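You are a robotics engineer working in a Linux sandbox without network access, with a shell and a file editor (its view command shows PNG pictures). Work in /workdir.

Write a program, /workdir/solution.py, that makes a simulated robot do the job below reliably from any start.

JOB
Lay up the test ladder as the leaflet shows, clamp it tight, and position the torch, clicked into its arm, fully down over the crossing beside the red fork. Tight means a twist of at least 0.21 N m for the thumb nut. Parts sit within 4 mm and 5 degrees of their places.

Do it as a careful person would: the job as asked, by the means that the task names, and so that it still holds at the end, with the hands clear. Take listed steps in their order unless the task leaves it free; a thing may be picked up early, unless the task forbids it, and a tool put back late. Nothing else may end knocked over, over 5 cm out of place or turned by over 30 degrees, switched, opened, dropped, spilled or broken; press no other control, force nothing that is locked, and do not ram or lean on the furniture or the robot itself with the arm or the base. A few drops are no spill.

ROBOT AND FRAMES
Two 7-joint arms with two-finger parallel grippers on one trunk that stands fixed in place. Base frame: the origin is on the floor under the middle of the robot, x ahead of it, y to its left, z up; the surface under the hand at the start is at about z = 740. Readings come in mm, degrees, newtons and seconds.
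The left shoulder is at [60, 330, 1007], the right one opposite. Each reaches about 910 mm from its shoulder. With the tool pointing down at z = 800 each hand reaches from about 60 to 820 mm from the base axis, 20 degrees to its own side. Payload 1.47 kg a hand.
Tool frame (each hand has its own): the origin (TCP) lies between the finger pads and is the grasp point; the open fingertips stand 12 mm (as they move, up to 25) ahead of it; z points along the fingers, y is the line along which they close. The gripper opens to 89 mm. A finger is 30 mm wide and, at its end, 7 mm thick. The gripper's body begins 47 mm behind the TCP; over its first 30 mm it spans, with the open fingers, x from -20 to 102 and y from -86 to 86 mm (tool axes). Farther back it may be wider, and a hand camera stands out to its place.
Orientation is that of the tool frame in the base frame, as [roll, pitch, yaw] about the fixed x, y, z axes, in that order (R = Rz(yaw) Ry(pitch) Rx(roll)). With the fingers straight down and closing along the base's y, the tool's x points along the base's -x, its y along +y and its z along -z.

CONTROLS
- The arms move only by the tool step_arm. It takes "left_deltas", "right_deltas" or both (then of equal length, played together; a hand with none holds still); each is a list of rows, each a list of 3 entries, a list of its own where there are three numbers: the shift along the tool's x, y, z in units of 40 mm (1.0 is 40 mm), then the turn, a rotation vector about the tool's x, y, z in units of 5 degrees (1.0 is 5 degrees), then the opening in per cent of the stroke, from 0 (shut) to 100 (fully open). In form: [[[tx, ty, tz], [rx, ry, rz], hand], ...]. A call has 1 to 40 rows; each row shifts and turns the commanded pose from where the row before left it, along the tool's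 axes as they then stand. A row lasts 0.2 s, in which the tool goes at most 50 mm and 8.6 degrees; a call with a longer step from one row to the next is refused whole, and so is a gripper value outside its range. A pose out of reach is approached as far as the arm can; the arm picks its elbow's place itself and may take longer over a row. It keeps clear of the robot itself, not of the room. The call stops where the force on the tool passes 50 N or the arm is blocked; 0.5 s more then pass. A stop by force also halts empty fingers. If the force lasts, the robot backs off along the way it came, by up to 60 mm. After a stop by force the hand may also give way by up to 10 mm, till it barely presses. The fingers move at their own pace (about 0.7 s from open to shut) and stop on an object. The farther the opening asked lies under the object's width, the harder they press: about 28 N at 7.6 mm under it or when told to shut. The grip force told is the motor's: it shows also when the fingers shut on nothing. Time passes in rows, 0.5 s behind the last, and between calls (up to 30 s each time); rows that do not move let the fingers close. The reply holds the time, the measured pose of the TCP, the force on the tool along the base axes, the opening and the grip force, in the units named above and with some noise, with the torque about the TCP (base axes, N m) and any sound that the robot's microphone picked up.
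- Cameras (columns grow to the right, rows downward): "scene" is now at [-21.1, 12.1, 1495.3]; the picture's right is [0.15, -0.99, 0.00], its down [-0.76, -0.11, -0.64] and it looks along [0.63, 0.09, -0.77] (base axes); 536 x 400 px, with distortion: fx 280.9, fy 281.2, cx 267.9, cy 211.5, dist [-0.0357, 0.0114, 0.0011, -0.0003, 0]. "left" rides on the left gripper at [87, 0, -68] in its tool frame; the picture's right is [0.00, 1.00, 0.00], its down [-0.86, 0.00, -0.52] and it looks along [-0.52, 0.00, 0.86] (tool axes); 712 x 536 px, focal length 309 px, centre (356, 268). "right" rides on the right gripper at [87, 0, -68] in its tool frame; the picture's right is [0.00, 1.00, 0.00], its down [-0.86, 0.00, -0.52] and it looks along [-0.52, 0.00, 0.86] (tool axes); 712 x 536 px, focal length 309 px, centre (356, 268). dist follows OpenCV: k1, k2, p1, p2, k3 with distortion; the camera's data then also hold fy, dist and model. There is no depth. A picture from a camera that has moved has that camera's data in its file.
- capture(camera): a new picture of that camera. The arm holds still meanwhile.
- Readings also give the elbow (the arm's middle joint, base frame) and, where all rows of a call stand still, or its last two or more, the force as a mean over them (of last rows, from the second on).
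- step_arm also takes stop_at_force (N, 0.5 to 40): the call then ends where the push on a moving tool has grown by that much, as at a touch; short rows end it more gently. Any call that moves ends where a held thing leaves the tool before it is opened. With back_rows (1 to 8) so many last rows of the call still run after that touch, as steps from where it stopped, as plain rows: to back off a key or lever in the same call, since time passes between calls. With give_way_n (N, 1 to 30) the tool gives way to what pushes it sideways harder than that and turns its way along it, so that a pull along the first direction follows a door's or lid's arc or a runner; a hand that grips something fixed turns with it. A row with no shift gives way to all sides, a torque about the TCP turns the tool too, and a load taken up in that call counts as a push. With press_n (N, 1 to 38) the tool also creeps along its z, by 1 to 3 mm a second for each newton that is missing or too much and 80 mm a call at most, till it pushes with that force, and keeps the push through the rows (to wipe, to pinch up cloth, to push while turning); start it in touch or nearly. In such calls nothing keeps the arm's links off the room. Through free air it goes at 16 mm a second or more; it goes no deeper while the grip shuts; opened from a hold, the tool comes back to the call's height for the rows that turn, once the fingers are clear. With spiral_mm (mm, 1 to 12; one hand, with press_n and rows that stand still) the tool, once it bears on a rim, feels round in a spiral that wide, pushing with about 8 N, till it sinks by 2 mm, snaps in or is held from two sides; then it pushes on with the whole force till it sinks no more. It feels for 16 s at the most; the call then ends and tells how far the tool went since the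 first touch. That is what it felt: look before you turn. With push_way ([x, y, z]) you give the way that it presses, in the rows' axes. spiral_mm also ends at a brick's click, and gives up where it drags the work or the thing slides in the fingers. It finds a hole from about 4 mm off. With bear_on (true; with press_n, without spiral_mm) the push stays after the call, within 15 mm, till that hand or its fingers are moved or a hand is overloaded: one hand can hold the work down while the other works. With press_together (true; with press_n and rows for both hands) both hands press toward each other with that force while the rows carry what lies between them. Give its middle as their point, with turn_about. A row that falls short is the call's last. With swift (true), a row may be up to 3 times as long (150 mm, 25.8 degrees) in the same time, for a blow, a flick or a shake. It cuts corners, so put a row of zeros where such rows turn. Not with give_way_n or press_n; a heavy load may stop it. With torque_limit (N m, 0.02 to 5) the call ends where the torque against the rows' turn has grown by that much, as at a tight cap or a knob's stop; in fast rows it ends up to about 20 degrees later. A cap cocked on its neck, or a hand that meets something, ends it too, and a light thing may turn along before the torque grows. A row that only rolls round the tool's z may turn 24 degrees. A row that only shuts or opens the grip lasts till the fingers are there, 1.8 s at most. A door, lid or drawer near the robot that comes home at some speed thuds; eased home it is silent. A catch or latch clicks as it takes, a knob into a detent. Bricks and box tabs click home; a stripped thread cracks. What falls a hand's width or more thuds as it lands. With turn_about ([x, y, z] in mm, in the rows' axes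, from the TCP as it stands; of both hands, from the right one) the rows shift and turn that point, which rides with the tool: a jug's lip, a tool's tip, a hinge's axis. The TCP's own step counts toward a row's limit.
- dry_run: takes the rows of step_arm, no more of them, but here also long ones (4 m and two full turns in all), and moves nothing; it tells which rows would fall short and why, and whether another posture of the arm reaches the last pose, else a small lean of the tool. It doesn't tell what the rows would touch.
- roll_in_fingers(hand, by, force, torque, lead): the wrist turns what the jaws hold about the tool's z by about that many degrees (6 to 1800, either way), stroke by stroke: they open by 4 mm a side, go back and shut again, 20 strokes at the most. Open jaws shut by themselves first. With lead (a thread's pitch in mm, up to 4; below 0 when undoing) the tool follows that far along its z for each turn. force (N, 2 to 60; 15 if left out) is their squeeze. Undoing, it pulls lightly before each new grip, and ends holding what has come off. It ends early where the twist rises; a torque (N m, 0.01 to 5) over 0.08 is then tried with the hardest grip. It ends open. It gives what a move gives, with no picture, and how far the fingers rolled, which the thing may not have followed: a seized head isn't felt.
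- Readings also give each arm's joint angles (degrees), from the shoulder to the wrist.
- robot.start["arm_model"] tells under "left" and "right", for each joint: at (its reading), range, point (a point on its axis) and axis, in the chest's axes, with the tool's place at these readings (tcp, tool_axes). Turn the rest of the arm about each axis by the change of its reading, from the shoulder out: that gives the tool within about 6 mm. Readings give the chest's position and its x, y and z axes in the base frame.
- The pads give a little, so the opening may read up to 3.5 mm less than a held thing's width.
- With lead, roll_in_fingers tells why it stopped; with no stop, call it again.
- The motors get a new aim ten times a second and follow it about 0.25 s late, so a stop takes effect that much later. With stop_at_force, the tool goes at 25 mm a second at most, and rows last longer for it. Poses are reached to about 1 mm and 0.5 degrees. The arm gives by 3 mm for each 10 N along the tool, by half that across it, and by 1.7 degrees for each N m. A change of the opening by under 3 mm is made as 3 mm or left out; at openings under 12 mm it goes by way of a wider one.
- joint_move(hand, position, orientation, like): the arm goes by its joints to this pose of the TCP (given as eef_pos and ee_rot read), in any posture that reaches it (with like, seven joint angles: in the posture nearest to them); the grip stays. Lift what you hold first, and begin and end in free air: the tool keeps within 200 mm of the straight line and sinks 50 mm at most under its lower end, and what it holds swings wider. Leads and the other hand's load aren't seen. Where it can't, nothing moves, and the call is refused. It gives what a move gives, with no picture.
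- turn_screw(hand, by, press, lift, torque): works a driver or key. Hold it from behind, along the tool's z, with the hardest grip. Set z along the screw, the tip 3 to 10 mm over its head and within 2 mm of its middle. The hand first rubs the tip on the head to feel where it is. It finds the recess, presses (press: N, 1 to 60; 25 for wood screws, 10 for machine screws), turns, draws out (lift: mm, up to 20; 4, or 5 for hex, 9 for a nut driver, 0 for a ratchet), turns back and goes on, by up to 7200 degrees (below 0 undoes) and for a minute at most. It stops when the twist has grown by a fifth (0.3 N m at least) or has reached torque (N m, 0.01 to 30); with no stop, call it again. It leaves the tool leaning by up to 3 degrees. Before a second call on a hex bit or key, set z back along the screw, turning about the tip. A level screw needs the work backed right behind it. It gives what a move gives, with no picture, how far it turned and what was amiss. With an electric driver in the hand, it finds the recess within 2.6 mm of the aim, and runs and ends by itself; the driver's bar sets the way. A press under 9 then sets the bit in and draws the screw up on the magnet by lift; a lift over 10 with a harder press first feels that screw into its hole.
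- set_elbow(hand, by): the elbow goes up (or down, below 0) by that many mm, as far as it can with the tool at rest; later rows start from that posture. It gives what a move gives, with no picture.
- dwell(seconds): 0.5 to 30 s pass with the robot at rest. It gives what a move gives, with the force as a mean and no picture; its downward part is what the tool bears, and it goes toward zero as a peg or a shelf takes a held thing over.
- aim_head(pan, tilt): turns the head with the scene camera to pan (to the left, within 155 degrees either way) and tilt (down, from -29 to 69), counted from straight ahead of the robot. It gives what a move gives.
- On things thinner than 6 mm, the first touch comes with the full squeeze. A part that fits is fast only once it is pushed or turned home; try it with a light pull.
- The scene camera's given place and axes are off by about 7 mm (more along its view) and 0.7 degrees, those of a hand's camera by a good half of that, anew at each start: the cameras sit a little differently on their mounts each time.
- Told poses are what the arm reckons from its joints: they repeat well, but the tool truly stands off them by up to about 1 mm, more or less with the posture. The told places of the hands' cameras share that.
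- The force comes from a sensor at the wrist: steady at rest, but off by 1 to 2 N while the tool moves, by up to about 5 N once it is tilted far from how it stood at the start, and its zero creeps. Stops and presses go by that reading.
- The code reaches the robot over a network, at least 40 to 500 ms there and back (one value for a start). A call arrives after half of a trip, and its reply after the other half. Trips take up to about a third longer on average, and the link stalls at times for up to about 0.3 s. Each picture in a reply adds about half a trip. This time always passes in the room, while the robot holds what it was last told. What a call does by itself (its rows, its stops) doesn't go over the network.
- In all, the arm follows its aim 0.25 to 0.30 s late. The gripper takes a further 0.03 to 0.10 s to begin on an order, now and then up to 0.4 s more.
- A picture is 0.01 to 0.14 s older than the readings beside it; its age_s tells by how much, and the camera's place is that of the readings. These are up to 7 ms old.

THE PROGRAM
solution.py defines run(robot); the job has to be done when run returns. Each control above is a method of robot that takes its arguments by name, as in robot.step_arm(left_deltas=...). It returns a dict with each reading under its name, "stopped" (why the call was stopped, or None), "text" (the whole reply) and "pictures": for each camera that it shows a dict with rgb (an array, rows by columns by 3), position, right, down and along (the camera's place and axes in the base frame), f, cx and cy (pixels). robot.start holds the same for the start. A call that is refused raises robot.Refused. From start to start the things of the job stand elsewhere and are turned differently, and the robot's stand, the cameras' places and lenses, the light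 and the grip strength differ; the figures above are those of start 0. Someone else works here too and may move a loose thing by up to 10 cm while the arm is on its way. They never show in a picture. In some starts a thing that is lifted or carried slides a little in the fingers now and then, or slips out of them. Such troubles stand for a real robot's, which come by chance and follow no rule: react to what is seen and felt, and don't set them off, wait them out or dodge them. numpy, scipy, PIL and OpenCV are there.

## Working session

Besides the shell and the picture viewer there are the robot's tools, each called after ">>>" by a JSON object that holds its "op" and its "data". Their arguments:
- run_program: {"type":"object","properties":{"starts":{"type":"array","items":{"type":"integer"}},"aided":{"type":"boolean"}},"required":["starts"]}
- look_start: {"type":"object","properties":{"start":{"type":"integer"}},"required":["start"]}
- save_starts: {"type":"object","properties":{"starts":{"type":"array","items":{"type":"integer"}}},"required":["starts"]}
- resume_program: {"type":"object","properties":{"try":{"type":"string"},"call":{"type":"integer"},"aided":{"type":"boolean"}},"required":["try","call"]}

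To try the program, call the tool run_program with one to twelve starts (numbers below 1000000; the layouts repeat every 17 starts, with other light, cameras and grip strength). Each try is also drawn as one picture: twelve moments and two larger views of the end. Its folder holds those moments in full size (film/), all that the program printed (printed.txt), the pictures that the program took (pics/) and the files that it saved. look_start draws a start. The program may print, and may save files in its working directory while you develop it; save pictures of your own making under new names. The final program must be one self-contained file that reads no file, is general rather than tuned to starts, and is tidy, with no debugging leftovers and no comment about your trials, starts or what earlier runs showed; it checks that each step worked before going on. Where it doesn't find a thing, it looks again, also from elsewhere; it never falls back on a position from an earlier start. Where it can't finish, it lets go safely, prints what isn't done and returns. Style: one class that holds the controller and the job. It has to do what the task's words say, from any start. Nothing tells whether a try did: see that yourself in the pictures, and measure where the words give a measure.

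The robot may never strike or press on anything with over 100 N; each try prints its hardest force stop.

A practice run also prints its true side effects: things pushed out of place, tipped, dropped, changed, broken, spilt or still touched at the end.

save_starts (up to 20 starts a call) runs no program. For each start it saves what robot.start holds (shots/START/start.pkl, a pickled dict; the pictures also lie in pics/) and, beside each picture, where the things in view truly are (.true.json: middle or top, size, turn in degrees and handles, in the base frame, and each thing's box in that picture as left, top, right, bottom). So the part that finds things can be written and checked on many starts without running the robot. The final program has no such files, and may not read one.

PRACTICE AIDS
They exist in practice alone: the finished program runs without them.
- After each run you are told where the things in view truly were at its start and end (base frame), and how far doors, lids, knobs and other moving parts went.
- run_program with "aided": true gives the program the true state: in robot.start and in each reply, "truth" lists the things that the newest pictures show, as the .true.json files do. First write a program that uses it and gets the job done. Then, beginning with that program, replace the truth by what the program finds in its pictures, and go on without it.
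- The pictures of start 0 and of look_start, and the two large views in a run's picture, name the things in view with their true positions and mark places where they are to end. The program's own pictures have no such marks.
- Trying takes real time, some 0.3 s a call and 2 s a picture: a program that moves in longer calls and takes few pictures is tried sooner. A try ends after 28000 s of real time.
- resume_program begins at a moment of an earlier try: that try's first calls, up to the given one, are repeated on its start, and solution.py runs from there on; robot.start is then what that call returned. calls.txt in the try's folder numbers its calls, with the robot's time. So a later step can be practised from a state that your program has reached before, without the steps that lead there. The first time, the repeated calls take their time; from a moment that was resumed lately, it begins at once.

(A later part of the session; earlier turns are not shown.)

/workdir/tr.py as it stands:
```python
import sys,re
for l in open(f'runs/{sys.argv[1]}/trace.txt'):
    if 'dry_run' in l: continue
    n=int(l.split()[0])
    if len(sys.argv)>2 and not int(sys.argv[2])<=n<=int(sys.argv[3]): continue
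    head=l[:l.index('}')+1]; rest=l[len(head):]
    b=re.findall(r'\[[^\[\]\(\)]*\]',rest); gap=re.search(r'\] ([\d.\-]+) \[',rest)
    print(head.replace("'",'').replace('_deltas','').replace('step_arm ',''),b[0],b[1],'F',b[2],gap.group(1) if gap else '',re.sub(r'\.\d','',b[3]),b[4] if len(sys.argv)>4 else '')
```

>>> {"op": "run_program", "data": {"starts": [1,3,6,8,11,13,14,15,16], "aided": true}}

```text
start 1: the program ran to its end; ended at 2448 s after 1419 calls; force stops 0; side effects: none; picture: runs/028_start1/film.png
truly, at the start (base frame, mm): locating pin middle [594.0, 119.0, 763.0], turned 53.0 degrees; locating pin middle [246.0, -55.0, 763.0], turned 103.0 degrees; locating pin middle [225.0, -308.0, 763.0], turned -133.0 degrees; locating pin middle [575.0, -145.0, 763.0], turned 56.0 degrees; long curved bar middle [390.0, 165.0, 759.0], turned 0.0 degrees; short curved bar middle [390.0, 108.0, 759.0], turned 0.0 degrees; ladder rung middle [220.0, -561.0, 754.0], turned 2.0 degrees; ladder rung middle [264.0, -606.0, 756.0], turned -4.0 degrees; ladder rung middle [306.0, -618.0, 756.0], turned -6.0 degrees; ladder rung middle [352.0, -612.0, 756.0], turned -6.0 degrees; ladder rung middle [384.0, -628.0, 756.0], turned 0.0 degrees; ladder rung middle [422.0, -624.0, 756.0], turned -1.0 degrees; ladder rung middle [492.0, -627.0, 744.0], turned -8.0 degrees; clamp strap middle [390.0, 46.0, 757.0], turned 0.0 degrees; thumb nut middle [555.0, -551.0, 748.0], turned 120.0 degrees; thumb nut middle [554.0, -479.0, 748.0], turned 167.0 degrees
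truly, at the end (base frame, mm): locating pin middle [394.0, -105.0, 767.0], turned 17.0 degrees; locating pin middle [336.0, -321.0, 767.0], turned 66.0 degrees; locating pin middle [394.0, -335.0, 767.0], turned -86.0 degrees; locating pin middle [336.0, -120.0, 767.0], turned 49.0 degrees; long curved bar middle [408.0, -221.0, 767.0], turned -90.0 degrees; short curved bar middle [322.0, -221.0, 767.0], turned -90.0 degrees; ladder rung middle [369.0, -134.0, 778.0], turned 101.0 degrees; ladder rung middle [358.0, -348.0, 778.0], turned 8.0 degrees; ladder rung middle [377.0, -177.0, 778.0], turned 96.0 degrees; ladder rung middle [359.0, -91.0, 778.0], turned 106.0 degrees; ladder rung middle [378.0, -220.0, 778.0], turned 90.0 degrees; ladder rung middle [375.0, -263.0, 778.0], turned -96.0 degrees; ladder rung middle [369.0, -306.0, 778.0], turned -167.0 degrees; clamp strap middle [363.0, -219.0, 787.0], turned -90.0 degrees; thumb nut middle [348.0, -57.0, 800.0], turned 166.0 degrees; thumb nut middle [348.0, -383.0, 800.0], turned -172.0 degrees
truly, parts that move: jig arm slides from 0 (shut) to 100 (open) mm: 0 at the start, 0 to 0 on the way, 0 at the end; jig mast turns from 0 (shut) to 110 (open) degrees: 0 at the start, 0 to 0 on the way, 0 at the end
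Setback: the left hand has no clear way
Setback: the left hand has no clear way
Setback: a grip missed
Setback: a grip missed
Setback: a grip missed
Setback: a grip missed
Setback: a grip missed
The job is done.

start 3: the program ran to its end; ended at 1412 s after 792 calls; force stops 0; side effects: none; picture: runs/028_start3/film.png
truly, at the start (base frame, mm): locating pin middle [605.0, 460.0, 758.0], turned -123.0 degrees; locating pin middle [669.0, 675.0, 763.0], turned -57.0 degrees; locating pin middle [650.0, 356.0, 763.0], turned -100.0 degrees; locating pin middle [597.0, 598.0, 763.0], turned -54.0 degrees; long curved bar middle [490.0, 965.0, 759.0], turned 0.0 degrees; short curved bar middle [429.0, 1047.0, 747.0], turned -170.0 degrees; ladder rung middle [322.0, 265.0, 752.0], turned -6.0 degrees; ladder rung middle [379.0, 147.0, 756.0], turned 3.0 degrees; ladder rung middle [411.0, 147.0, 756.0], turned -4.0 degrees; ladder rung middle [447.0, 158.0, 756.0], turned 3.0 degrees; ladder rung middle [491.0, 155.0, 756.0], turned -3.0 degrees; ladder rung middle [527.0, 156.0, 756.0], turned -4.0 degrees; ladder rung middle [685.0, 243.0, 744.0], turned -32.0 degrees; clamp strap middle [490.0, 847.0, 757.0], turned 0.0 degrees; thumb nut middle [472.0, 545.0, 768.0], turned 123.0 degrees; thumb nut middle [522.0, 641.0, 768.0], turned 53.0 degrees
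truly, at the end (base frame, mm): long curved bar middle [509.0, 580.0, 767.0], turned -90.0 degrees; short curved bar middle [368.0, 1052.0, 759.0], turned -163.0 degrees; ladder rung middle [322.0, 265.0, 752.0], turned -6.0 degrees; ladder rung middle [379.0, 147.0, 756.0], turned 3.0 degrees; ladder rung middle [411.0, 147.0, 756.0], turned -4.0 degrees; ladder rung middle [447.0, 158.0, 756.0], turned 3.0 degrees; ladder rung middle [491.0, 155.0, 756.0], turned -3.0 degrees; ladder rung middle [527.0, 156.0, 756.0], turned -4.0 degrees; ladder rung middle [685.0, 243.0, 744.0], turned -32.0 degrees; clamp strap middle [486.0, 821.0, 757.0], turned -3.0 degrees; thumb nut middle [563.0, 80.0, 748.0], turned -157.0 degrees; thumb nut middle [610.0, 140.0, 748.0], turned 30.0 degrees; tacking torch middle [635.0, 430.0, 837.0], turned -90.0 degrees; short spacer bar middle [480.0, -481.0, 757.0], turned 0.0 degrees; short spacer bar middle [480.0, -526.0, 757.0], turned 0.0 degrees; rusty stirrup middle [405.0, -655.0, 756.0], turned 0.0 degrees
truly, parts that move: jig mast turns from 0 (shut) to 110 (open) degrees: 0 at the start, 0 to 0 on the way, 0 at the end; jig arm slides from 0 (shut) to 100 (open) mm: 0 at the start, 0 to 0 on the way, 0 at the end; jig carriage slides from 0 (shut) to 40 (open) mm: -0 at the start, -0 to -0 on the way, -0 at the end
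Setback: the left hand was stopped: stopped in row 5 (left hand): the held thing left the tool; the commanded pose is now the measured one
Setback: a pin would not go into its seat
Setback: the left hand was stopped: stopped in row 10 (left hand): the held thing left the tool; the commanded pose is now the measured one
Setback: the left hand was stopped: stopped in row 6 (left hand): the held thing left the tool; the commanded pose is now the measured one
Setback: the left hand was stopped: stopped in row 5 (left hand): the held thing left the tool; the commanded pose is now the measured one
Setback: the left hand was stopped: stopped in row 3 (left hand): the held thing left the tool; the commanded pose is now the measured one
Setback: a short bar cannot be moved
Setback: a short bar cannot be moved
Setback: a short bar cannot be moved
Setback: a short bar cannot be moved
Setback: a short bar cannot be moved
Setback: a short bar cannot be moved
Not done: 1 x short bar not in place; 7 x rung not in place; 1 x strap not in place; 2 x nut not in place; nuts not tight; torch not set

start 6: the program ran to its end; ended at 1382 s after 618 calls; force stops 0; side effects: none; picture: runs/028_start6/film.png
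truly, at the start (base frame, mm): locating pin middle [719.0, 369.0, 763.0], turned -41.0 degrees; locating pin middle [655.0, 10.0, 758.0], turned -22.0 degrees; locating pin middle [648.0, 335.0, 763.0], turned 81.0 degrees; locating pin middle [500.0, 426.0, 747.0], turned 2.0 degrees; long curved bar middle [540.0, 565.0, 759.0], turned 0.0 degrees; short curved bar middle [540.0, 508.0, 759.0], turned 0.0 degrees; ladder rung middle [373.0, -135.0, 752.0], turned 4.0 degrees; ladder rung middle [406.0, -216.0, 756.0], turned -1.0 degrees; ladder rung middle [460.0, -219.0, 756.0], turned 4.0 degrees; ladder rung middle [498.0, -129.0, 751.0], turned 1.0 degrees; ladder rung middle [531.0, -243.0, 756.0], turned -3.0 degrees; ladder rung middle [580.0, -247.0, 756.0], turned -1.0 degrees; ladder rung middle [723.0, -210.0, 744.0], turned -5.0 degrees; clamp strap middle [540.0, 446.0, 757.0], turned 0.0 degrees; thumb nut middle [542.0, 45.0, 768.0], turned 73.0 degrees; thumb nut middle [426.0, 191.0, 768.0], turned 166.0 degrees
truly, at the end (base frame, mm): locating pin middle [486.0, 281.0, 767.0], turned -71.0 degrees; locating pin middle [544.0, 64.0, 767.0], turned -106.0 degrees; locating pin middle [486.0, 78.0, 767.0], turned -117.0 degrees; long curved bar middle [559.0, 179.0, 767.0], turned -90.0 degrees; short curved bar middle [471.0, 179.0, 767.0], turned -90.0 degrees; ladder rung middle [519.0, 266.0, 778.0], turned 101.0 degrees; ladder rung middle [529.0, 180.0, 778.0], turned 90.0 degrees; ladder rung middle [526.0, 223.0, 778.0], turned 95.0 degrees; ladder rung middle [510.0, 308.0, 778.0], turned 106.0 degrees; ladder rung middle [526.0, 137.0, 778.0], turned 84.0 degrees; ladder rung middle [520.0, 93.0, 778.0], turned 79.0 degrees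; ladder rung middle [509.0, 50.0, 778.0], turned 74.0 degrees; clamp strap middle [514.0, 179.0, 787.0], turned -90.0 degrees; thumb nut middle [498.0, 17.0, 800.0], turned 71.0 degrees; thumb nut middle [498.0, 343.0, 800.0], turned 155.0 degrees; tacking torch middle [564.0, 85.0, 862.0], turned -99.0 degrees
The job is done.

start 8: the program ran to its end; ended at 1473 s after 619 calls; force stops 0; side effects: none; picture: runs/028_start8/film.png
truly, at the start (base frame, mm): locating pin middle [600.0, 17.0, 763.0], turned 33.0 degrees; locating pin middle [649.0, -233.0, 763.0], turned 124.0 degrees; locating pin middle [669.0, -22.0, 763.0], turned -120.0 degrees; locating pin middle [635.0, 75.0, 765.0], turned -90.0 degrees; long curved bar middle [523.0, 465.0, 754.0], turned -178.0 degrees; short curved bar middle [490.0, 358.0, 759.0], turned 0.0 degrees; ladder rung middle [341.0, -394.0, 756.0], turned 1.0 degrees; ladder rung middle [372.0, -373.0, 756.0], turned 1.0 degrees; ladder rung middle [412.0, -382.0, 756.0], turned 8.0 degrees; ladder rung middle [453.0, -390.0, 756.0], turned 0.0 degrees; ladder rung middle [494.0, -377.0, 756.0], turned -1.0 degrees; ladder rung middle [533.0, -383.0, 756.0], turned 1.0 degrees; ladder rung middle [663.0, -390.0, 744.0], turned 23.0 degrees; clamp strap middle [490.0, 296.0, 757.0], turned 0.0 degrees; thumb nut middle [498.0, 19.0, 768.0], turned 71.0 degrees; thumb nut middle [709.0, -178.0, 748.0], turned -82.0 degrees
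truly, at the end (base frame, mm): locating pin middle [436.0, 131.0, 767.0], turned 45.0 degrees; locating pin middle [436.0, -71.0, 767.0], turned 123.0 degrees; locating pin middle [494.0, -85.0, 767.0], turned -111.0 degrees; locating pin middle [495.0, 145.0, 767.0], turned -161.0 degrees; long curved bar middle [509.0, 31.0, 767.0], turned -90.0 degrees; short curved bar middle [422.0, 30.0, 767.0], turned -90.0 degrees; ladder rung middle [479.0, 29.0, 778.0], turned 90.0 degrees; ladder rung middle [470.0, 116.0, 778.0], turned 101.0 degrees; ladder rung middle [460.0, -100.0, 778.0], turned 73.0 degrees; ladder rung middle [469.0, -57.0, 778.0], turned 79.0 degrees; ladder rung middle [460.0, 159.0, 778.0], turned 107.0 degrees; ladder rung middle [476.0, 73.0, 778.0], turned 96.0 degrees; ladder rung middle [476.0, -14.0, 778.0], turned 85.0 degrees; clamp strap middle [463.0, 30.0, 787.0], turned -90.0 degrees; thumb nut middle [448.0, 193.0, 800.0], turned 95.0 degrees; thumb nut middle [448.0, -133.0, 800.0], turned -93.0 degrees
Setback: the right hand was stopped: stopped in row 9 (right hand): the held thing left the tool; the commanded pose is now the measured one
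Setback: the right hand was stopped: stopped in row 4 (right hand): the held thing left the tool; the commanded pose is now the measured one
The job is done.

start 11: the program ran to its end; ended at 1730 s after 828 calls; force stops 0; side effects: none; picture: runs/028_start11/film.png
truly, at the start (base frame, mm): locating pin middle [524.0, 373.0, 747.0], turned -5.0 degrees; locating pin middle [695.0, 140.0, 763.0], turned -23.0 degrees; locating pin middle [777.0, 203.0, 763.0], turned 107.0 degrees; locating pin middle [702.0, 324.0, 763.0], turned -120.0 degrees; long curved bar middle [651.0, 596.0, 747.0], turned -174.0 degrees; short curved bar middle [590.0, 458.0, 759.0], turned 0.0 degrees; ladder rung middle [420.0, -281.0, 756.0], turned 2.0 degrees; ladder rung middle [459.0, -286.0, 756.0], turned -2.0 degrees; ladder rung middle [497.0, -258.0, 756.0], turned 6.0 degrees; ladder rung middle [549.0, -258.0, 756.0], turned -6.0 degrees; ladder rung middle [593.0, -282.0, 756.0], turned 1.0 degrees; ladder rung middle [702.0, -291.0, 744.0], turned -10.0 degrees; ladder rung middle [656.0, -298.0, 756.0], turned 0.0 degrees; clamp strap middle [590.0, 398.0, 757.0], turned 0.0 degrees; thumb nut middle [567.0, 61.0, 768.0], turned 166.0 degrees; thumb nut middle [712.0, -86.0, 753.0], turned 74.0 degrees
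truly, at the end (base frame, mm): locating pin middle [594.0, 15.0, 767.0], turned -62.0 degrees; locating pin middle [536.0, 231.0, 767.0], turned -31.0 degrees; locating pin middle [536.0, 29.0, 767.0], turned 124.0 degrees; locating pin middle [594.0, 245.0, 767.0], turned -126.0 degrees; long curved bar middle [608.0, 131.0, 767.0], turned -90.0 degrees; short curved bar middle [521.0, 129.0, 767.0], turned -90.0 degrees; ladder rung middle [570.0, 44.0, 778.0], turned 79.0 degrees; ladder rung middle [577.0, 131.0, 778.0], turned 90.0 degrees; ladder rung middle [569.0, 217.0, 778.0], turned -79.0 degrees; ladder rung middle [558.0, 259.0, 778.0], turned -74.0 degrees; ladder rung middle [576.0, 173.0, 778.0], turned 96.0 degrees; ladder rung middle [560.0, 1.0, 778.0], turned 74.0 degrees; ladder rung middle [577.0, 87.0, 778.0], turned 84.0 degrees; clamp strap middle [564.0, 130.0, 787.0], turned -90.0 degrees; thumb nut middle [548.0, 293.0, 800.0], turned -78.0 degrees; thumb nut middle [548.0, -33.0, 800.0], turned -36.0 degrees
truly, parts that move: jig mast turns from 0 (shut) to 110 (open) degrees: 0 at the start, 0 to 0 on the way, 0 at the end; jig carriage slides from 0 (shut) to 40 (open) mm: -0 at the start, -0 to -0 on the way, -0 at the end; jig arm slides from 0 (shut) to 100 (open) mm: 0 at the start, 0 to 0 on the way, 0 at the end
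Setback: a grip missed
Setback: a nut cannot be moved
The job is done.

start 13: the program ran to its end; ended at 1552 s after 684 calls; force stops 0; side effects: none; picture: runs/028_start13/film.png
truly, at the start (base frame, mm): locating pin middle [632.0, 346.0, 763.0], turned 85.0 degrees; locating pin middle [640.0, -27.0, 763.0], turned 133.0 degrees; locating pin middle [656.0, -115.0, 763.0], turned 113.0 degrees; locating pin middle [285.0, 180.0, 763.0], turned -80.0 degrees; long curved bar middle [440.0, 515.0, 759.0], turned 0.0 degrees; short curved bar middle [441.0, 616.0, 747.0], turned 165.0 degrees; ladder rung middle [269.0, -209.0, 753.0], turned -8.0 degrees; ladder rung middle [325.0, -301.0, 756.0], turned -3.0 degrees; ladder rung middle [369.0, -287.0, 756.0], turned 2.0 degrees; ladder rung middle [396.0, -278.0, 756.0], turned 0.0 degrees; ladder rung middle [420.0, -252.0, 756.0], turned 1.0 degrees; ladder rung middle [556.0, -302.0, 744.0], turned 3.0 degrees; ladder rung middle [599.0, -235.0, 744.0], turned -4.0 degrees; clamp strap middle [440.0, 396.0, 757.0], turned 0.0 degrees; thumb nut middle [572.0, -95.0, 748.0], turned -106.0 degrees; thumb nut middle [673.0, -70.0, 748.0], turned 15.0 degrees
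truly, at the end (base frame, mm): locating pin middle [386.0, 231.0, 767.0], turned -176.0 degrees; locating pin middle [386.0, 29.0, 767.0], turned 110.0 degrees; locating pin middle [444.0, 14.0, 767.0], turned -178.0 degrees; locating pin middle [444.0, 245.0, 767.0], turned 170.0 degrees; long curved bar middle [459.0, 129.0, 767.0], turned -90.0 degrees; short curved bar middle [372.0, 130.0, 767.0], turned -90.0 degrees; ladder rung middle [410.0, 259.0, 778.0], turned 106.0 degrees; ladder rung middle [420.0, 42.0, 778.0], turned 79.0 degrees; ladder rung middle [426.0, 87.0, 778.0], turned 84.0 degrees; ladder rung middle [429.0, 130.0, 778.0], turned 90.0 degrees; ladder rung middle [419.0, 216.0, 778.0], turned 101.0 degrees; ladder rung middle [409.0, 0.0, 778.0], turned 73.0 degrees; ladder rung middle [427.0, 173.0, 778.0], turned 95.0 degrees; clamp strap middle [414.0, 130.0, 787.0], turned -90.0 degrees; thumb nut middle [398.0, -33.0, 800.0], turned -60.0 degrees; thumb nut middle [398.0, 293.0, 800.0], turned -57.0 degrees
The job is done.

start 14: the program ran to its end; ended at 1580 s after 699 calls; force stops 0; side effects: none; picture: runs/028_start14/film.png
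truly, at the start (base frame, mm): locating pin middle [655.0, 246.0, 758.0], turned 22.0 degrees; locating pin middle [381.0, 321.0, 763.0], turned 70.0 degrees; locating pin middle [739.0, 274.0, 763.0], turned -167.0 degrees; locating pin middle [750.0, 53.0, 763.0], turned 138.0 degrees; long curved bar middle [617.0, 618.0, 756.0], turned 178.0 degrees; short curved bar middle [490.0, 555.0, 759.0], turned -180.0 degrees; ladder rung middle [372.0, -183.0, 756.0], turned -13.0 degrees; ladder rung middle [428.0, -108.0, 753.0], turned 0.0 degrees; ladder rung middle [459.0, -93.0, 752.0], turned -1.0 degrees; ladder rung middle [499.0, -177.0, 756.0], turned -5.0 degrees; ladder rung middle [535.0, -173.0, 756.0], turned 0.0 degrees; ladder rung middle [572.0, -178.0, 756.0], turned 0.0 degrees; ladder rung middle [741.0, -89.0, 744.0], turned -3.0 degrees; clamp strap middle [540.0, 497.0, 757.0], turned 0.0 degrees; thumb nut middle [577.0, 190.0, 768.0], turned -157.0 degrees; thumb nut middle [619.0, 478.0, 748.0], turned -76.0 degrees
truly, at the end (base frame, mm): locating pin middle [486.0, 128.0, 767.0], turned 111.0 degrees; locating pin middle [544.0, 114.0, 767.0], turned 151.0 degrees; long curved bar middle [558.0, 229.0, 767.0], turned -90.0 degrees; short curved bar middle [471.0, 231.0, 767.0], turned -89.0 degrees; ladder rung middle [509.0, 100.0, 778.0], turned 74.0 degrees; ladder rung middle [519.0, 316.0, 778.0], turned 101.0 degrees; ladder rung middle [510.0, 358.0, 778.0], turned 106.0 degrees; ladder rung middle [526.0, 187.0, 778.0], turned 84.0 degrees; ladder rung middle [527.0, 230.0, 778.0], turned 90.0 degrees; ladder rung middle [520.0, 143.0, 778.0], turned 79.0 degrees; ladder rung middle [527.0, 274.0, 778.0], turned -84.0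 degrees; clamp strap middle [513.0, 229.0, 787.0], turned -90.0 degrees; thumb nut middle [498.0, 393.0, 800.0], turned -87.0 degrees; thumb nut middle [498.0, 67.0, 800.0], turned 26.0 degrees; tacking torch middle [565.0, 134.0, 862.0], turned -83.0 degrees; jig carriage middle [584.0, -33.0, 857.0], slid to 39.9 (shut 0.0, open 40.0)
truly, parts that move: jig mast turns from 0 (shut) to 110 (open) degrees: 0 at the start, 0 to 0 on the way, 0 at the end; jig arm slides from 0 (shut) to 100 (open) mm: 0 at the start, 0 to 0 on the way, 0 at the end; jig carriage slides from 0 (shut) to 40 (open) mm: -0 at the start, -0 to 39.9 on the way, 39.9 at the end
Setback: the left hand fell short of its goal
Setback: the left hand was stopped: stopped in row 6 (left hand): the held thing left the tool; the commanded pose is now the measured one
The job is done.

start 15: the program ran to its end; ended at 1468 s after 695 calls; force stops 0; side effects: none; picture: runs/028_start15/film.png
truly, at the start (base frame, mm): locating pin middle [567.0, 297.0, 763.0], turned 76.0 degrees; locating pin middle [694.0, 16.0, 763.0], turned 46.0 degrees; locating pin middle [704.0, 286.0, 763.0], turned -176.0 degrees; locating pin middle [419.0, 112.0, 763.0], turned 107.0 degrees; long curved bar middle [590.0, 465.0, 759.0], turned 0.0 degrees; short curved bar middle [540.0, 546.0, 747.0], turned -171.0 degrees; ladder rung middle [425.0, -354.0, 756.0], turned 5.0 degrees; ladder rung middle [460.0, -352.0, 756.0], turned 1.0 degrees; ladder rung middle [510.0, -257.0, 753.0], turned -1.0 degrees; ladder rung middle [545.0, -334.0, 756.0], turned 4.0 degrees; ladder rung middle [590.0, -323.0, 756.0], turned 6.0 degrees; ladder rung middle [754.0, -253.0, 744.0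], turned -19.0 degrees; ladder rung middle [661.0, -331.0, 756.0], turned -3.0 degrees; clamp strap middle [591.0, 369.0, 757.0], turned 0.0 degrees; thumb nut middle [640.0, 105.0, 768.0], turned -106.0 degrees; thumb nut middle [591.0, -44.0, 768.0], turned -96.0 degrees
truly, at the end (base frame, mm): locating pin middle [594.0, 195.0, 767.0], turned 157.0 degrees; locating pin middle [536.0, 180.0, 767.0], turned 98.0 degrees; long curved bar middle [609.0, 80.0, 767.0], turned -90.0 degrees; short curved bar middle [521.0, 79.0, 767.0], turned -90.0 degrees; ladder rung middle [569.0, -8.0, 778.0], turned 79.0 degrees; ladder rung middle [575.0, 36.0, 778.0], turned 84.0 degrees; ladder rung middle [559.0, 209.0, 778.0], turned 106.0 degrees; ladder rung middle [577.0, 79.0, 778.0], turned 90.0 degrees; ladder rung middle [577.0, 123.0, 778.0], turned 95.0 degrees; ladder rung middle [569.0, 166.0, 778.0], turned -79.0 degrees; ladder rung middle [558.0, -50.0, 778.0], turned 73.0 degrees; clamp strap middle [562.0, 80.0, 787.0], turned -90.0 degrees; thumb nut middle [548.0, 243.0, 800.0], turned -110.0 degrees; thumb nut middle [548.0, -83.0, 800.0], turned -93.0 degrees; tacking torch middle [614.0, -15.0, 862.0], turned 29.0 degrees; jig carriage middle [634.0, -183.0, 857.0], slid to 40.0 (shut 0.0, open 40.0)
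truly, parts that move: jig arm slides from 0 (shut) to 100 (open) mm: 0 at the start, 0 to 63.2 on the way, 61.6 at the end; jig mast turns from 0 (shut) to 110 (open) degrees: 0 at the start, 0 to 0 on the way, 0 at the end; jig carriage slides from 0 (shut) to 40 (open) mm: -0 at the start, -0 to 40 on the way, 40 at the end
The job is done.

start 16: the program ran to its end; ended at 3400 s after 2679 calls; force stops 0; side effects: none; picture: runs/028_start16/film.png
truly, at the start (base frame, mm): locating pin middle [648.0, 215.0, 763.0], turned -42.0 degrees; locating pin middle [668.0, 438.0, 763.0], turned 1.0 degrees; locating pin middle [655.0, 318.0, 763.0], turned 60.0 degrees; locating pin middle [298.0, 322.0, 763.0], turned 136.0 degrees; long curved bar middle [451.0, 788.0, 753.0], turned -160.0 degrees; short curved bar middle [440.0, 658.0, 759.0], turned 0.0 degrees; ladder rung middle [245.0, -105.0, 744.0], turned -180.0 degrees; ladder rung middle [322.0, -73.0, 756.0], turned -4.0 degrees; ladder rung middle [359.0, -4.0, 753.0], turned -1.0 degrees; ladder rung middle [408.0, -100.0, 756.0], turned -1.0 degrees; ladder rung middle [439.0, -12.0, 754.0], turned 3.0 degrees; ladder rung middle [472.0, -85.0, 756.0], turned -7.0 degrees; ladder rung middle [582.0, -7.0, 744.0], turned 2.0 degrees; clamp strap middle [440.0, 596.0, 757.0], turned 0.0 degrees; thumb nut middle [465.0, 317.0, 768.0], turned -114.0 degrees; thumb nut middle [458.0, -18.0, 754.0], turned 132.0 degrees
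truly, at the end (base frame, mm): long curved bar middle [459.0, 330.0, 767.0], turned 90.0 degrees; short curved bar middle [450.0, 597.0, 759.0], turned 4.0 degrees; ladder rung middle [245.0, -105.0, 744.0], turned -180.0 degrees; ladder rung middle [322.0, -73.0, 756.0], turned -4.0 degrees; ladder rung middle [359.0, -4.0, 753.0], turned -1.0 degrees; ladder rung middle [408.0, -100.0, 756.0], turned -1.0 degrees; ladder rung middle [439.0, -12.0, 754.0], turned 3.0 degrees; ladder rung middle [472.0, -85.0, 756.0], turned -7.0 degrees; ladder rung middle [582.0, -7.0, 744.0], turned 2.0 degrees; clamp strap middle [446.0, 572.0, 757.0], turned 5.0 degrees; thumb nut middle [369.0, -170.0, 748.0], turned -123.0 degrees; thumb nut middle [458.0, -18.0, 754.0], turned 132.0 degrees; tacking torch middle [585.0, 180.0, 837.0], turned -90.0 degrees; short spacer bar middle [430.0, -731.0, 757.0], turned 0.0 degrees
truly, parts that move: jig mast turns from 0 (shut) to 110 (open) degrees: 0 at the start, 0 to 0 on the way, 0 at the end; jig carriage slides from 0 (shut) to 40 (open) mm: -0 at the start, -0 to -0 on the way, -0 at the end; jig arm slides from 0 (shut) to 100 (open) mm: 0 at the start, 0 to 0 on the way, 0 at the end
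Setback: the left hand was stopped: stopped in row 10 (left hand): the held thing left the tool; the commanded pose is now the measured one
Setback: a short bar was not found
Setback: a short bar was not found
Setback: a short bar was not found
Setback: a short bar was not found
Setback: a short bar was not found
Setback: a short bar was not found
Setback: a short bar was not found
Setback: a short bar was not found
Setback: a short bar was not found
Setback: a short bar was not found
Setback: a short bar was not found
Not done: 1 x short bar not in place; 7 x rung not in place; 1 x strap not in place; 2 x nut not in place; nuts not tight; torch not set
```

```bash
cd /workdir; python3 an.py 028_start3 028_start16 | cut -c1-170 | head -90
```

```text
== 028_start3 [792 t=1412 cpu=248] END ['torch[141.0, -151.0, 837.0]z[0.0,
   [65] nut[-22,-36,769]z[-0,0,1] ASIDE->[116,-440,748] l C49 [t0 g42 c0] [t0 g39 c0 d0]
      [78] SETBACK the left hand was stopped: stopped in row 5 (left hand): the held thing left the tool; the commanded pose is now the measu
      [86] detect 2 views: nut[20,11,769]z[0,-0,1]0.71 missing {}
   [128] pin[103,18,763]z[0,-0,1]->[-0,115,767] l C0 [t0 g26 c0] [t0 g24 c0 d0]
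      [143] in hand T [0.6,0,-7.4] tilt 2 yaw -43 gap 13.6 x [1,-0.03,-0]
      [146] EASED 6.791120062148593
      [147] SETBACK a pin would not go into its seat < deliver carry_out carry_out work_on advance
      [150] in hand T [0.9,-0.2,-6.8] tilt 1 yaw -63 gap 13.6 x [0.94,-0.34,0]
   [179] pin[175,95,763]z[-0,-0,1]->[-58,101,767] l C8 [t12 g26 c3] [t12 g24 c4 d0]
      [196] EASED 3.469511849173273
   [208] pin[110,-120,758]z[0.73,-0,0.68]->[-0,-115,767] l C78 [t17 g26 c18] [t62 g24 c56 d7]
      [235] detect 2 views: pin[155,-224,763]z[0,-0,1]0.91 missing {}
   [256] long bar[-4,400,759]z[1,-0,0]->[29,0,767] l C48 [t21 g28 c10] [t21 g24 c14 d3]
      [271] SETBACK the left hand was stopped: stopped in row 10 (left hand): the held thing left the tool; the commanded pose is now the mea
      [279] detect 2 views: long bar[26,304,755]z[0.99,-0.16,0.05]0.69 missing {}
      [285] detect 2 views: long bar[28,303,759]z[0.99,-0.16,-0]0.92 missing {}
      [285] NUDGE? long bar[28,303,759]z[0.99,-0.16,-0]
      [292] nudged True
      [298] detect 2 views: long bar[29,303,759]z[0.99,-0.17,-0]0.96 missing {}
      [304] detect 2 views: long bar[37,302,759]z[0.98,-0.18,-0]0.96 missing {}
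      [304] NUDGE? long bar[37,302,759]z[0.98,-0.18,-0]
      [311] nudged True
      [317] detect 2 views: long bar[27,304,759]z[0.99,-0.16,0]0.93 missing {}
      [323] detect 2 views: long bar[28,304,759]z[0.99,-0.16,0]0.97 missing {}
      [323] NUDGE? long bar[28,304,759]z[0.99,-0.16,0]
      [330] nudged True
      [336] detect 2 views: long bar[58,298,759]z[0.97,-0.23,0]0.95 missing {}
      [342] detect 2 views: long bar[28,304,757]z[0.99,-0.17,0.03]0.72 missing {}
      [342] NUDGE? long bar[28,304,757]z[0.99,-0.17,0.03]
      [349] nudged True
      [355] detect 2 views: long bar[29,305,759]z[0.99,-0.17,0]0.94 missing {}
   [355] long bar[29,305,759]z[0.99,-0.17,0] ASIDE->[164,-440,747] l C114 [t26 g20 c28] [t26 g24 c9 d0]
      [369] SETBACK the left hand was stopped: stopped in row 6 (left hand): the held thing left the tool; the commanded pose is now the meas
      [377] detect 2 views: long bar[26,231,769]z[0.95,0.31,0.01]0.87 missing {}
   [398] short bar[-63,455,747]z[-0.98,-0.17,0]->[-61,0,767] l C72 [t29 g20 c19] [t29 g19 c24 d0]
      [412] SETBACK the left hand was stopped: stopped in row 5 (left hand): the held thing left the tool; the commanded pose is now the meas
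      [420] detect 2 views: missing {'short bar': 1}
      [426] detect 4 views: short bar[-140,463,747]z[-1,-0.09,-0]0.68 missing {}
   [426] short bar[-140,463,747]z[-1,-0.09,-0]->[-61,0,767] l C61 [t21 g20 c10] [t21 g19 c24 d0]
      [432] confirm short bar[-65,478,748]z[-0.95,-0.3,0.03] sc 0.57 moved 77.8 [429,432] T [-35.8,-21,11.5] tilt 90 yaw -168
      [439] SETBACK the left hand was stopped: stopped in row 3 (left hand): the held thing left the tool; the commanded pose is now the meas
      [447] detect 2 views: short bar[-127,471,747]z[-0.96,-0.29,-0.04]0.84 missing {}
      [453] detect 2 views: missing {'short bar': 1}
      [459] detect 4 views: short bar[4,220,759]z[-0.98,-0.16,-0.13]0.67 missing {}
   [459] short bar[4,220,759]z[-0.98,-0.16,-0.13] ASIDE->[4,-560,747] l C111 [t20 g20 c11] [t21 g19 c12 d0]
      [465] NOT CONFIRMED short bar[4,220,759]z[-0.98,-0.16,-0.13] sc -0.00 moved 72.4 [462,465] T [-60.5,259.1,-0.9] tilt 90 yaw -163
      [471] detect 2 views: missing {'short bar': 1}
      [477] detect 4 views: missing {'short bar': 1}
      [489] detect 4 views: missing {'short bar': 1}
      [538] detect 16 views: missing {'short bar': 1}
      [574] detect 12 views: missing {'short bar': 1}
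      [610] detect 12 views: missing {'short bar': 1}
      [646] detect 12 views: missing {'short bar': 1}
      [677] detect 10 views: short bar[-126,471,748]z[0.96,0.29,0.03]0.81 missing {}
      [683] detect 2 views: short bar[-136,468,747]z[0.96,0.29,-0.01]0.90 missing {}
      [683] NUDGE? short bar[-136,468,747]z[0.96,0.29,-0.01]
      [683] nudged False
      [683] SETBACK a short bar cannot be moved < work_on advance step step logged
      [689] detect 2 views: missing {'short bar': 1}
      [695] detect 4 views: missing {'short bar': 1}
      [707] detect 4 views: missing {'short bar': 1}
      [755] detect 16 views: short bar[-130,470,748]z[-0.95,-0.32,0.01]0.62 missing {}
   [755] short bar[-130,470,748]z[-0.95,-0.32,0.01]->[-61,0,767] l C87 [t29 g20 c32] [t12 g19 c36 d0]
      [767] detect 2 views: short bar[-140,467,747]z[0.96,0.29,-0.02]0.90 missing {}
      [767] NUDGE? short bar[-140,467,747]z[0.96,0.29,-0.02]
      [767] nudged False
      [767] SETBACK a short bar cannot be moved < work_on advance step step logged
      [773] detect 2 views: short bar[-152,463,748]z[0.96,0.29,-0.05]0.90 missing {}
      [773] NUDGE? short bar[-152,463,748]z[0.96,0.29,-0.05]
      [773] nudged False
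      [773] SETBACK a short bar cannot be moved < work_on advance step step logged
      [779] detect 2 views: short bar[-106,478,747]z[0.95,0.3,0.07]0.91 missing {}
      [779] NUDGE? short bar[-106,478,747]z[0.95,0.3,0.07]
      [779] nudged False
      [779] SETBACK a short bar cannot be moved < work_on advance step step logged
      [785] detect 2 views: short bar[-126,472,748]z[0.96,0.29,0.03]0.88 missing {}
      [785] NUDGE? short bar[-126,472,748]z[0.96,0.29,0.03]
      [785] nudged False
      [785] SETBACK a short bar cannot be moved < work_on advance step step logged
      [791] detect 2 views: short bar[-134,469,746]z[0.96,0.29,-0]0.91 missing {}
      [791] NUDGE? short bar[-134,469,746]z[0.96,0.29,-0]
      [791] nudged False
      [791] SETBACK a short bar cannot be moved < work_on advance step step logged
== 028_start16 [2679 t=3399 cpu=519] END ['torch[141.0, -150.0, 837.0]z[-0.
   [195] long bar[12,445,749]z[-0.94,-0.34,0.04]->[29,0,767] l C34 [t12 g28 c4] [t0 g19 c22 d0]
      [209] SETBACK the left hand was stopped: stopped in row 10 (left hand): the held thing left the tool; the commanded pose is now the mea
      [217] detect 2 views: missing {'long bar': 1}
      [223] detect 4 views: long bar[68,398,756]z[0.79,-0.61,0.06]0.74 missing {}
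   [245] short bar[-4,340,759]z[1,-0,-0]->[-61,0,767] l C38 [t9 g28 c3] [t9 g19 c24 d0]
```

```bash
cd /workdir; cat > pl.py <<'E'
import sys,re
for l in open(f'runs/{sys.argv[1]}/log.txt'):
    m=re.match(r'\[(\d+)',l)
    if m and int(sys.argv[2])<=int(m.group(1))<=int(sys.argv[3]) and 'STEP' not in l and not('as much as' in l and 'heard: None' in l):
        print(re.sub(r' t=\d+ cpu=\d+','',re.sub(r'\.0\b','',l.rstrip())).replace(', ',',').replace('true-own','T')[:int(sys.argv[4]) if len(sys.argv)>4 else 150])
E
python3 pl.py 028_start3 256 280; python3 tr.py 028_start3 265 273|cut -c1-130; python3 pl.py 028_start3 355 412;  python3 tr.py 028_start3 365 370|cut -c1-130; python3 tr.py 028_start3 408 413|cut -c1-130; python3 pl.py 028_start16 195 300;  python3 tr.py 028_start16 205 210|cut -c1-130
```

```text
[256] confirm pin[-58,-101,767]z[0,-0,1]S sc 0.93 moved 0.4 [253,256] T [0.1,0.1,-0.3] tilt 0 yaw -162
[256] PLAN long bar[-4,400,759]z[1,-0,0]->[29,0,767] l C48 [t21 g28 c10] [t21 g24 c14 d3]
[264] confirm long bar[-4,400,759]z[1,0,-0] sc 0.90 moved 0.5 [259,264] T [0.4,-0,0.1] tilt 0 yaw 0
[269] took long bar[-4,400,759]z[1,0,-0]->[29,0,767] l C44 [t21 g28 c6] [t21 g24 c14 d3] gap 14.4
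[271]    step_arm stopped: stopped in row 10 (left hand): the held thing left the tool; the commanded pose is now the measured one heard: None
[271] SETBACK the left hand was stopped: stopped in row 10 (left hand): the held thing left the tool; the commanded pose is now the measured one < mov
[279] detect 2 views: long bar[26,304,755]z[0.99,-0.16,0.05]0.69 missing {}
[279] lose long bar[26,304,755]z[0.99,-0.16,0.05]
266 t=510.8 {left: 2} [458.5, 958.6, 825.2] [162.6, 11.6, 179.2] F [0.5, 0.4, -0.4] 27.6 [-43, 52, -21, 72, 25, 38, 109] 
267 t=514.2 {left: 12, stop_at_force: 4.5} [466.8, 972.6, 781.9] [162.6, 11.6, 179.2] F [0.1, 0.4, -0.2] 27.6 [-45, 60, -19, 65, 2
268 t=515.6 {left: 2} [466.8, 972.3, 781.9] [162.7, 11.6, 179.2] F [0.0, 0.1, -0.1] 15.2 [-45, 60, -19, 65, 26, 37, 109] 
269 t=517.1 {left: 3, stop_at_force: 15} [467.3, 972.6, 788.2] [162.7, 11.5, 179.2] F [0.5, 0.2, -4.3] 14.4 [-45, 59, -20, 65, 26,
271 t=520.2 {left: 18} [504.9, 786.2, 857.1] [167.5, 8.5, 134.4] F [0.6, 0.2, 0.0] 0.0 [-40, 31, -8, 97, 20, 41, 73] 
272 t=521.8 {left: 2} [505.2, 786.2, 857.3] [167.5, 8.5, 134.5] F [0.6, 0.2, 0.4] 28.0 [-40, 31, -8, 97, 20, 41, 73] 
273 t=525.3 {left: 12, stop_at_force: 10} [492.6, 784.0, 901.4] [167.6, 8.5, 134.5] F [0.6, 0.1, -0.1] 28.0 [-40, 25, -10, 97, 18,
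[355] detect 2 views: long bar[29,305,759]z[0.99,-0.17,0]0.94 missing {}
[355] PLAN long bar[29,305,759]z[0.99,-0.17,0] ASIDE->[164,-440,747] l C114 [t26 g20 c28] [t26 g24 c9 d0]
[362] confirm long bar[28,305,759]z[0.99,-0.17,0] sc 0.86 moved 0.6 [359,362] T [1.4,0.2,-0] tilt 0 yaw -10
[362] route left [-18,315,793] [139,-480,781] 7.0s 4
[367] took long bar[28,305,759]z[0.99,-0.17,0] ASIDE->[164,-440,747] l C64 [t26 g20 c27] [t26 g24 c10 d0] gap 14.4
[367] route left [-18,315,793] [139,-480,781] 7.0s 5
[369]    step_arm stopped: stopped in row 6 (left hand): the held thing left the tool; the commanded pose is now the measured one heard: None
[369] SETBACK the left hand was stopped: stopped in row 6 (left hand): the held thing left the tool; the commanded pose is now the measured one < move
[377] detect 2 views: long bar[26,231,769]z[0.95,0.31,0.01]0.87 missing {}
[377] PLAN long bar[26,231,769]z[0.95,0.31,0.01]->[29,0,767] l C26 [t1 g28 c0] [t0 g19 c26 d0]
[383] confirm long bar[21,229,768]z[0.95,0.32,0.01] sc 0.84 moved 5.1 [380,383] T [1,0.6,0.4] tilt 2 yaw 19
[388] took long bar[21,229,768]z[0.95,0.32,0.01]->[29,0,767] l C26 [t2 g28 c0] [t0 g19 c25 d0] gap 14.4
[391] in hand T [-0.3,-0.8,0.6] tilt 1 yaw -90 gap 14.4 x [0,-1,0]
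[398] confirm long bar[29,0,767]z[-0,-1,0]S sc 0.92 moved 0.9 [395,398] T [0.4,-0.6,-0.5] tilt 0 yaw -90
[398] PLAN short bar[-63,455,747]z[-0.98,-0.17,0]->[-61,0,767] l C72 [t29 g20 c19] [t29 g19 c24 d0]
[405] confirm short bar[-64,455,747]z[-0.99,-0.17,-0] sc 0.94 moved 1.1 [401,405] T [1.1,-0,0.3] tilt 0 yaw -170
[410] took short bar[-64,455,747]z[-0.99,-0.17,-0]->[-61,0,767] l C70 [t29 g20 c18] [t29 g19 c23 d0] gap 14.8
[412]    step_arm stopped: stopped in row 5 (left hand): the held thing left the tool; the commanded pose is now the measured one heard: None
[412] SETBACK the left hand was stopped: stopped in row 5 (left hand): the held thing left the tool; the commanded pose is now the measured one < move
365 t=717.8 {left: 12, stop_at_force: 4.5} [476.1, 894.4, 785.5] [-170.1, 23.9, 179.5] F [0.8, -0.1, 0.2] 20.0 [-56, 58, -7, 61, 3
366 t=719.3 {left: 2} [475.5, 894.4, 785.3] [-170.1, 23.9, 179.5] F [-0.5, -0.6, -0.2] 14.4 [-56, 58, -7, 61, 36, 62, 99] 
367 t=720.8 {left: 3, stop_at_force: 15} [476.2, 894.0, 792.5] [-170.2, 23.8, 179.5] F [0.6, 0.1, -3.3] 14.4 [-56, 57, -7, 61, 36,
369 t=730.2 {left: 40} [486.3, 750.9, 906.0] [-170.3, 24.0, 179.5] F [1.1, -0.2, 0.5] 0.0 [-44, 24, -9, 99, 35, 55, 104] 
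370 t=732.0 {left: 2} [486.1, 750.8, 905.5] [-170.1, 23.9, 179.5] F [0.8, 0.0, -0.1] 20.0 [-44, 24, -9, 99, 35, 56, 104] 
408 t=813.5 {left: 12, stop_at_force: 4.5} [408.4, 1024.1, 772.8] [-161.5, -23.1, -1.1] F [0.6, 0.9, -0.5] 19.2 [-70, 60, 8, 66, 1
409 t=815.0 {left: 2} [408.3, 1024.1, 772.9] [-161.4, -23.1, -1.2] F [0.6, 0.2, -0.6] 14.8 [-70, 60, 8, 66, 14, 27, -76] 
410 t=817.3 {left: 3, stop_at_force: 15} [408.3, 1024.2, 780.9] [-161.6, -23.1, -1.1] F [0.7, 0.2, -3.2] 14.8 [-70, 60, 8, 66, 14,
412 t=819.7 {left: 19} [411.7, 1002.8, 887.7] [-162.6, -22.5, 3.3] F [0.7, 0.4, 0.0] 0.0 [-67, 45, 4, 73, 12, 35, -66] 
413 t=821.2 {left: 2} [411.5, 1003.0, 887.9] [-162.7, -22.5, 3.3] F [0.6, 0.7, -0.2] 20.0 [-67, 45, 4, 73, 12, 35, -66] 
[195] confirm pin[0,-116,767]z[0,0,1]S sc 0.90 moved 0.8 [192,195] T [-0.3,-0.4,0.1] tilt 0 yaw -28
[195] PLAN long bar[12,445,749]z[-0.94,-0.34,0.04]->[29,0,767] l C34 [t12 g28 c4] [t0 g19 c22 d0]
[202] confirm long bar[12,445,749]z[-0.94,-0.34,0.04] sc 0.87 moved 0.4 [198,202] T [-0.2,-0.8,0.5] tilt 14 yaw -160
[207] took long bar[12,445,749]z[-0.94,-0.34,0.04]->[29,0,767] l C35 [t11 g28 c2] [t0 g19 c23 d0] gap 14.4
[209]    step_arm stopped: stopped in row 10 (left hand): the held thing left the tool; the commanded pose is now the measured one heard: None
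[209] SETBACK the left hand was stopped: stopped in row 10 (left hand): the held thing left the tool; the commanded pose is now the measured one < mov
[217] detect 2 views: missing {'long bar': 1}
[223] detect 4 views: long bar[68,398,756]z[0.79,-0.61,0.06]0.74 missing {}
[223] PLAN long bar[68,398,756]z[0.79,-0.61,0.06]->[29,0,767] l C27 [t4 g28 c2] [t0 g19 c25 d0]
[230] confirm long bar[70,396,754]z[0.8,-0.6,0.05] sc 0.88 moved 5 [227,230] T [-0.2,-1.4,1.5] tilt 177 yaw 143
[235] took long bar[70,396,754]z[0.8,-0.6,0.05]->[29,0,767] l C25 [t3 g28 c1] [t0 g19 c24 d0] gap 14.4
[238] in hand T [-0.5,0.1,1.1] tilt 179 yaw 90 gap 14.4 x [0,-1,0]
[245] confirm long bar[29,-1,767]z[-0,-1,-0]S sc 0.95 moved 0.8 [242,245] T [-0.6,0.1,-0.4] tilt 180 yaw 90
[245] PLAN short bar[-4,340,759]z[1,-0,-0]->[-61,0,767] l C38 [t9 g28 c3] [t9 g19 c24 d0]
[253] lose short bar[-4,340,759]z[1,-0,-0]
[253] NOT CONFIRMED short bar[-4,340,759]z[1,-0,-0] sc -0.00 moved 71.5 [249,253] T [79.1,-62.6,7.7] tilt 0 yaw 4
[261] detect 2 views: missing {'short bar': 1}
[267] detect 4 views: short bar[-131,251,763]z[-0.97,-0.2,0.13]0.55 missing {}
[267] PLAN short bar[-131,251,763]z[-0.97,-0.2,0.13] ASIDE->[-28,-560,747] l C134 [t53 g28 c26] [t21 g19 c12 d0]
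[273] lose short bar[-131,251,763]z[-0.97,-0.2,0.13]
[273] NOT CONFIRMED short bar[-131,251,763]z[-0.97,-0.2,0.13] sc 0.00 moved 32 [270,273] T [158,24.3,-22.7] tilt 0 yaw 4
[279] detect 2 views: missing {'short bar': 1}
[285] detect 4 views: missing {'short bar': 1}
[297] detect 4 views: missing {'short bar': 1}
205 t=321.1 {left: 12, stop_at_force: 4.5} [480.3, 780.4, 770.4] [-169.1, 1.9, 22.4] F [0.7, 0.1, 0.2] 27.6 [-27, 42, -20, 93, 3, 
206 t=322.3 {left: 2} [480.3, 780.4, 770.7] [-169.1, 1.9, 22.3] F [0.3, 0.2, 0.8] 14.4 [-27, 42, -20, 93, 3, 43, -22] 
207 t=323.8 {left: 3, stop_at_force: 15} [480.3, 780.0, 777.9] [-169.3, 1.5, 22.4] F [0.6, -0.2, -3.4] 14.4 [-27, 41, -20, 94, 3, 
209 t=326.7 {left: 18} [506.7, 530.5, 884.2] [-176.3, -2.5, 63.2] F [0.5, -0.4, 0.2] 0.0 [-0, 10, -22, 119, -0, 51, 40] 
210 t=328.0 {left: 2} [506.6, 530.8, 884.1] [-176.3, -2.5, 63.2] F [0.3, -0.4, 0.0] 28.1 [-0, 10, -22, 119, -0, 51, 40] 
```

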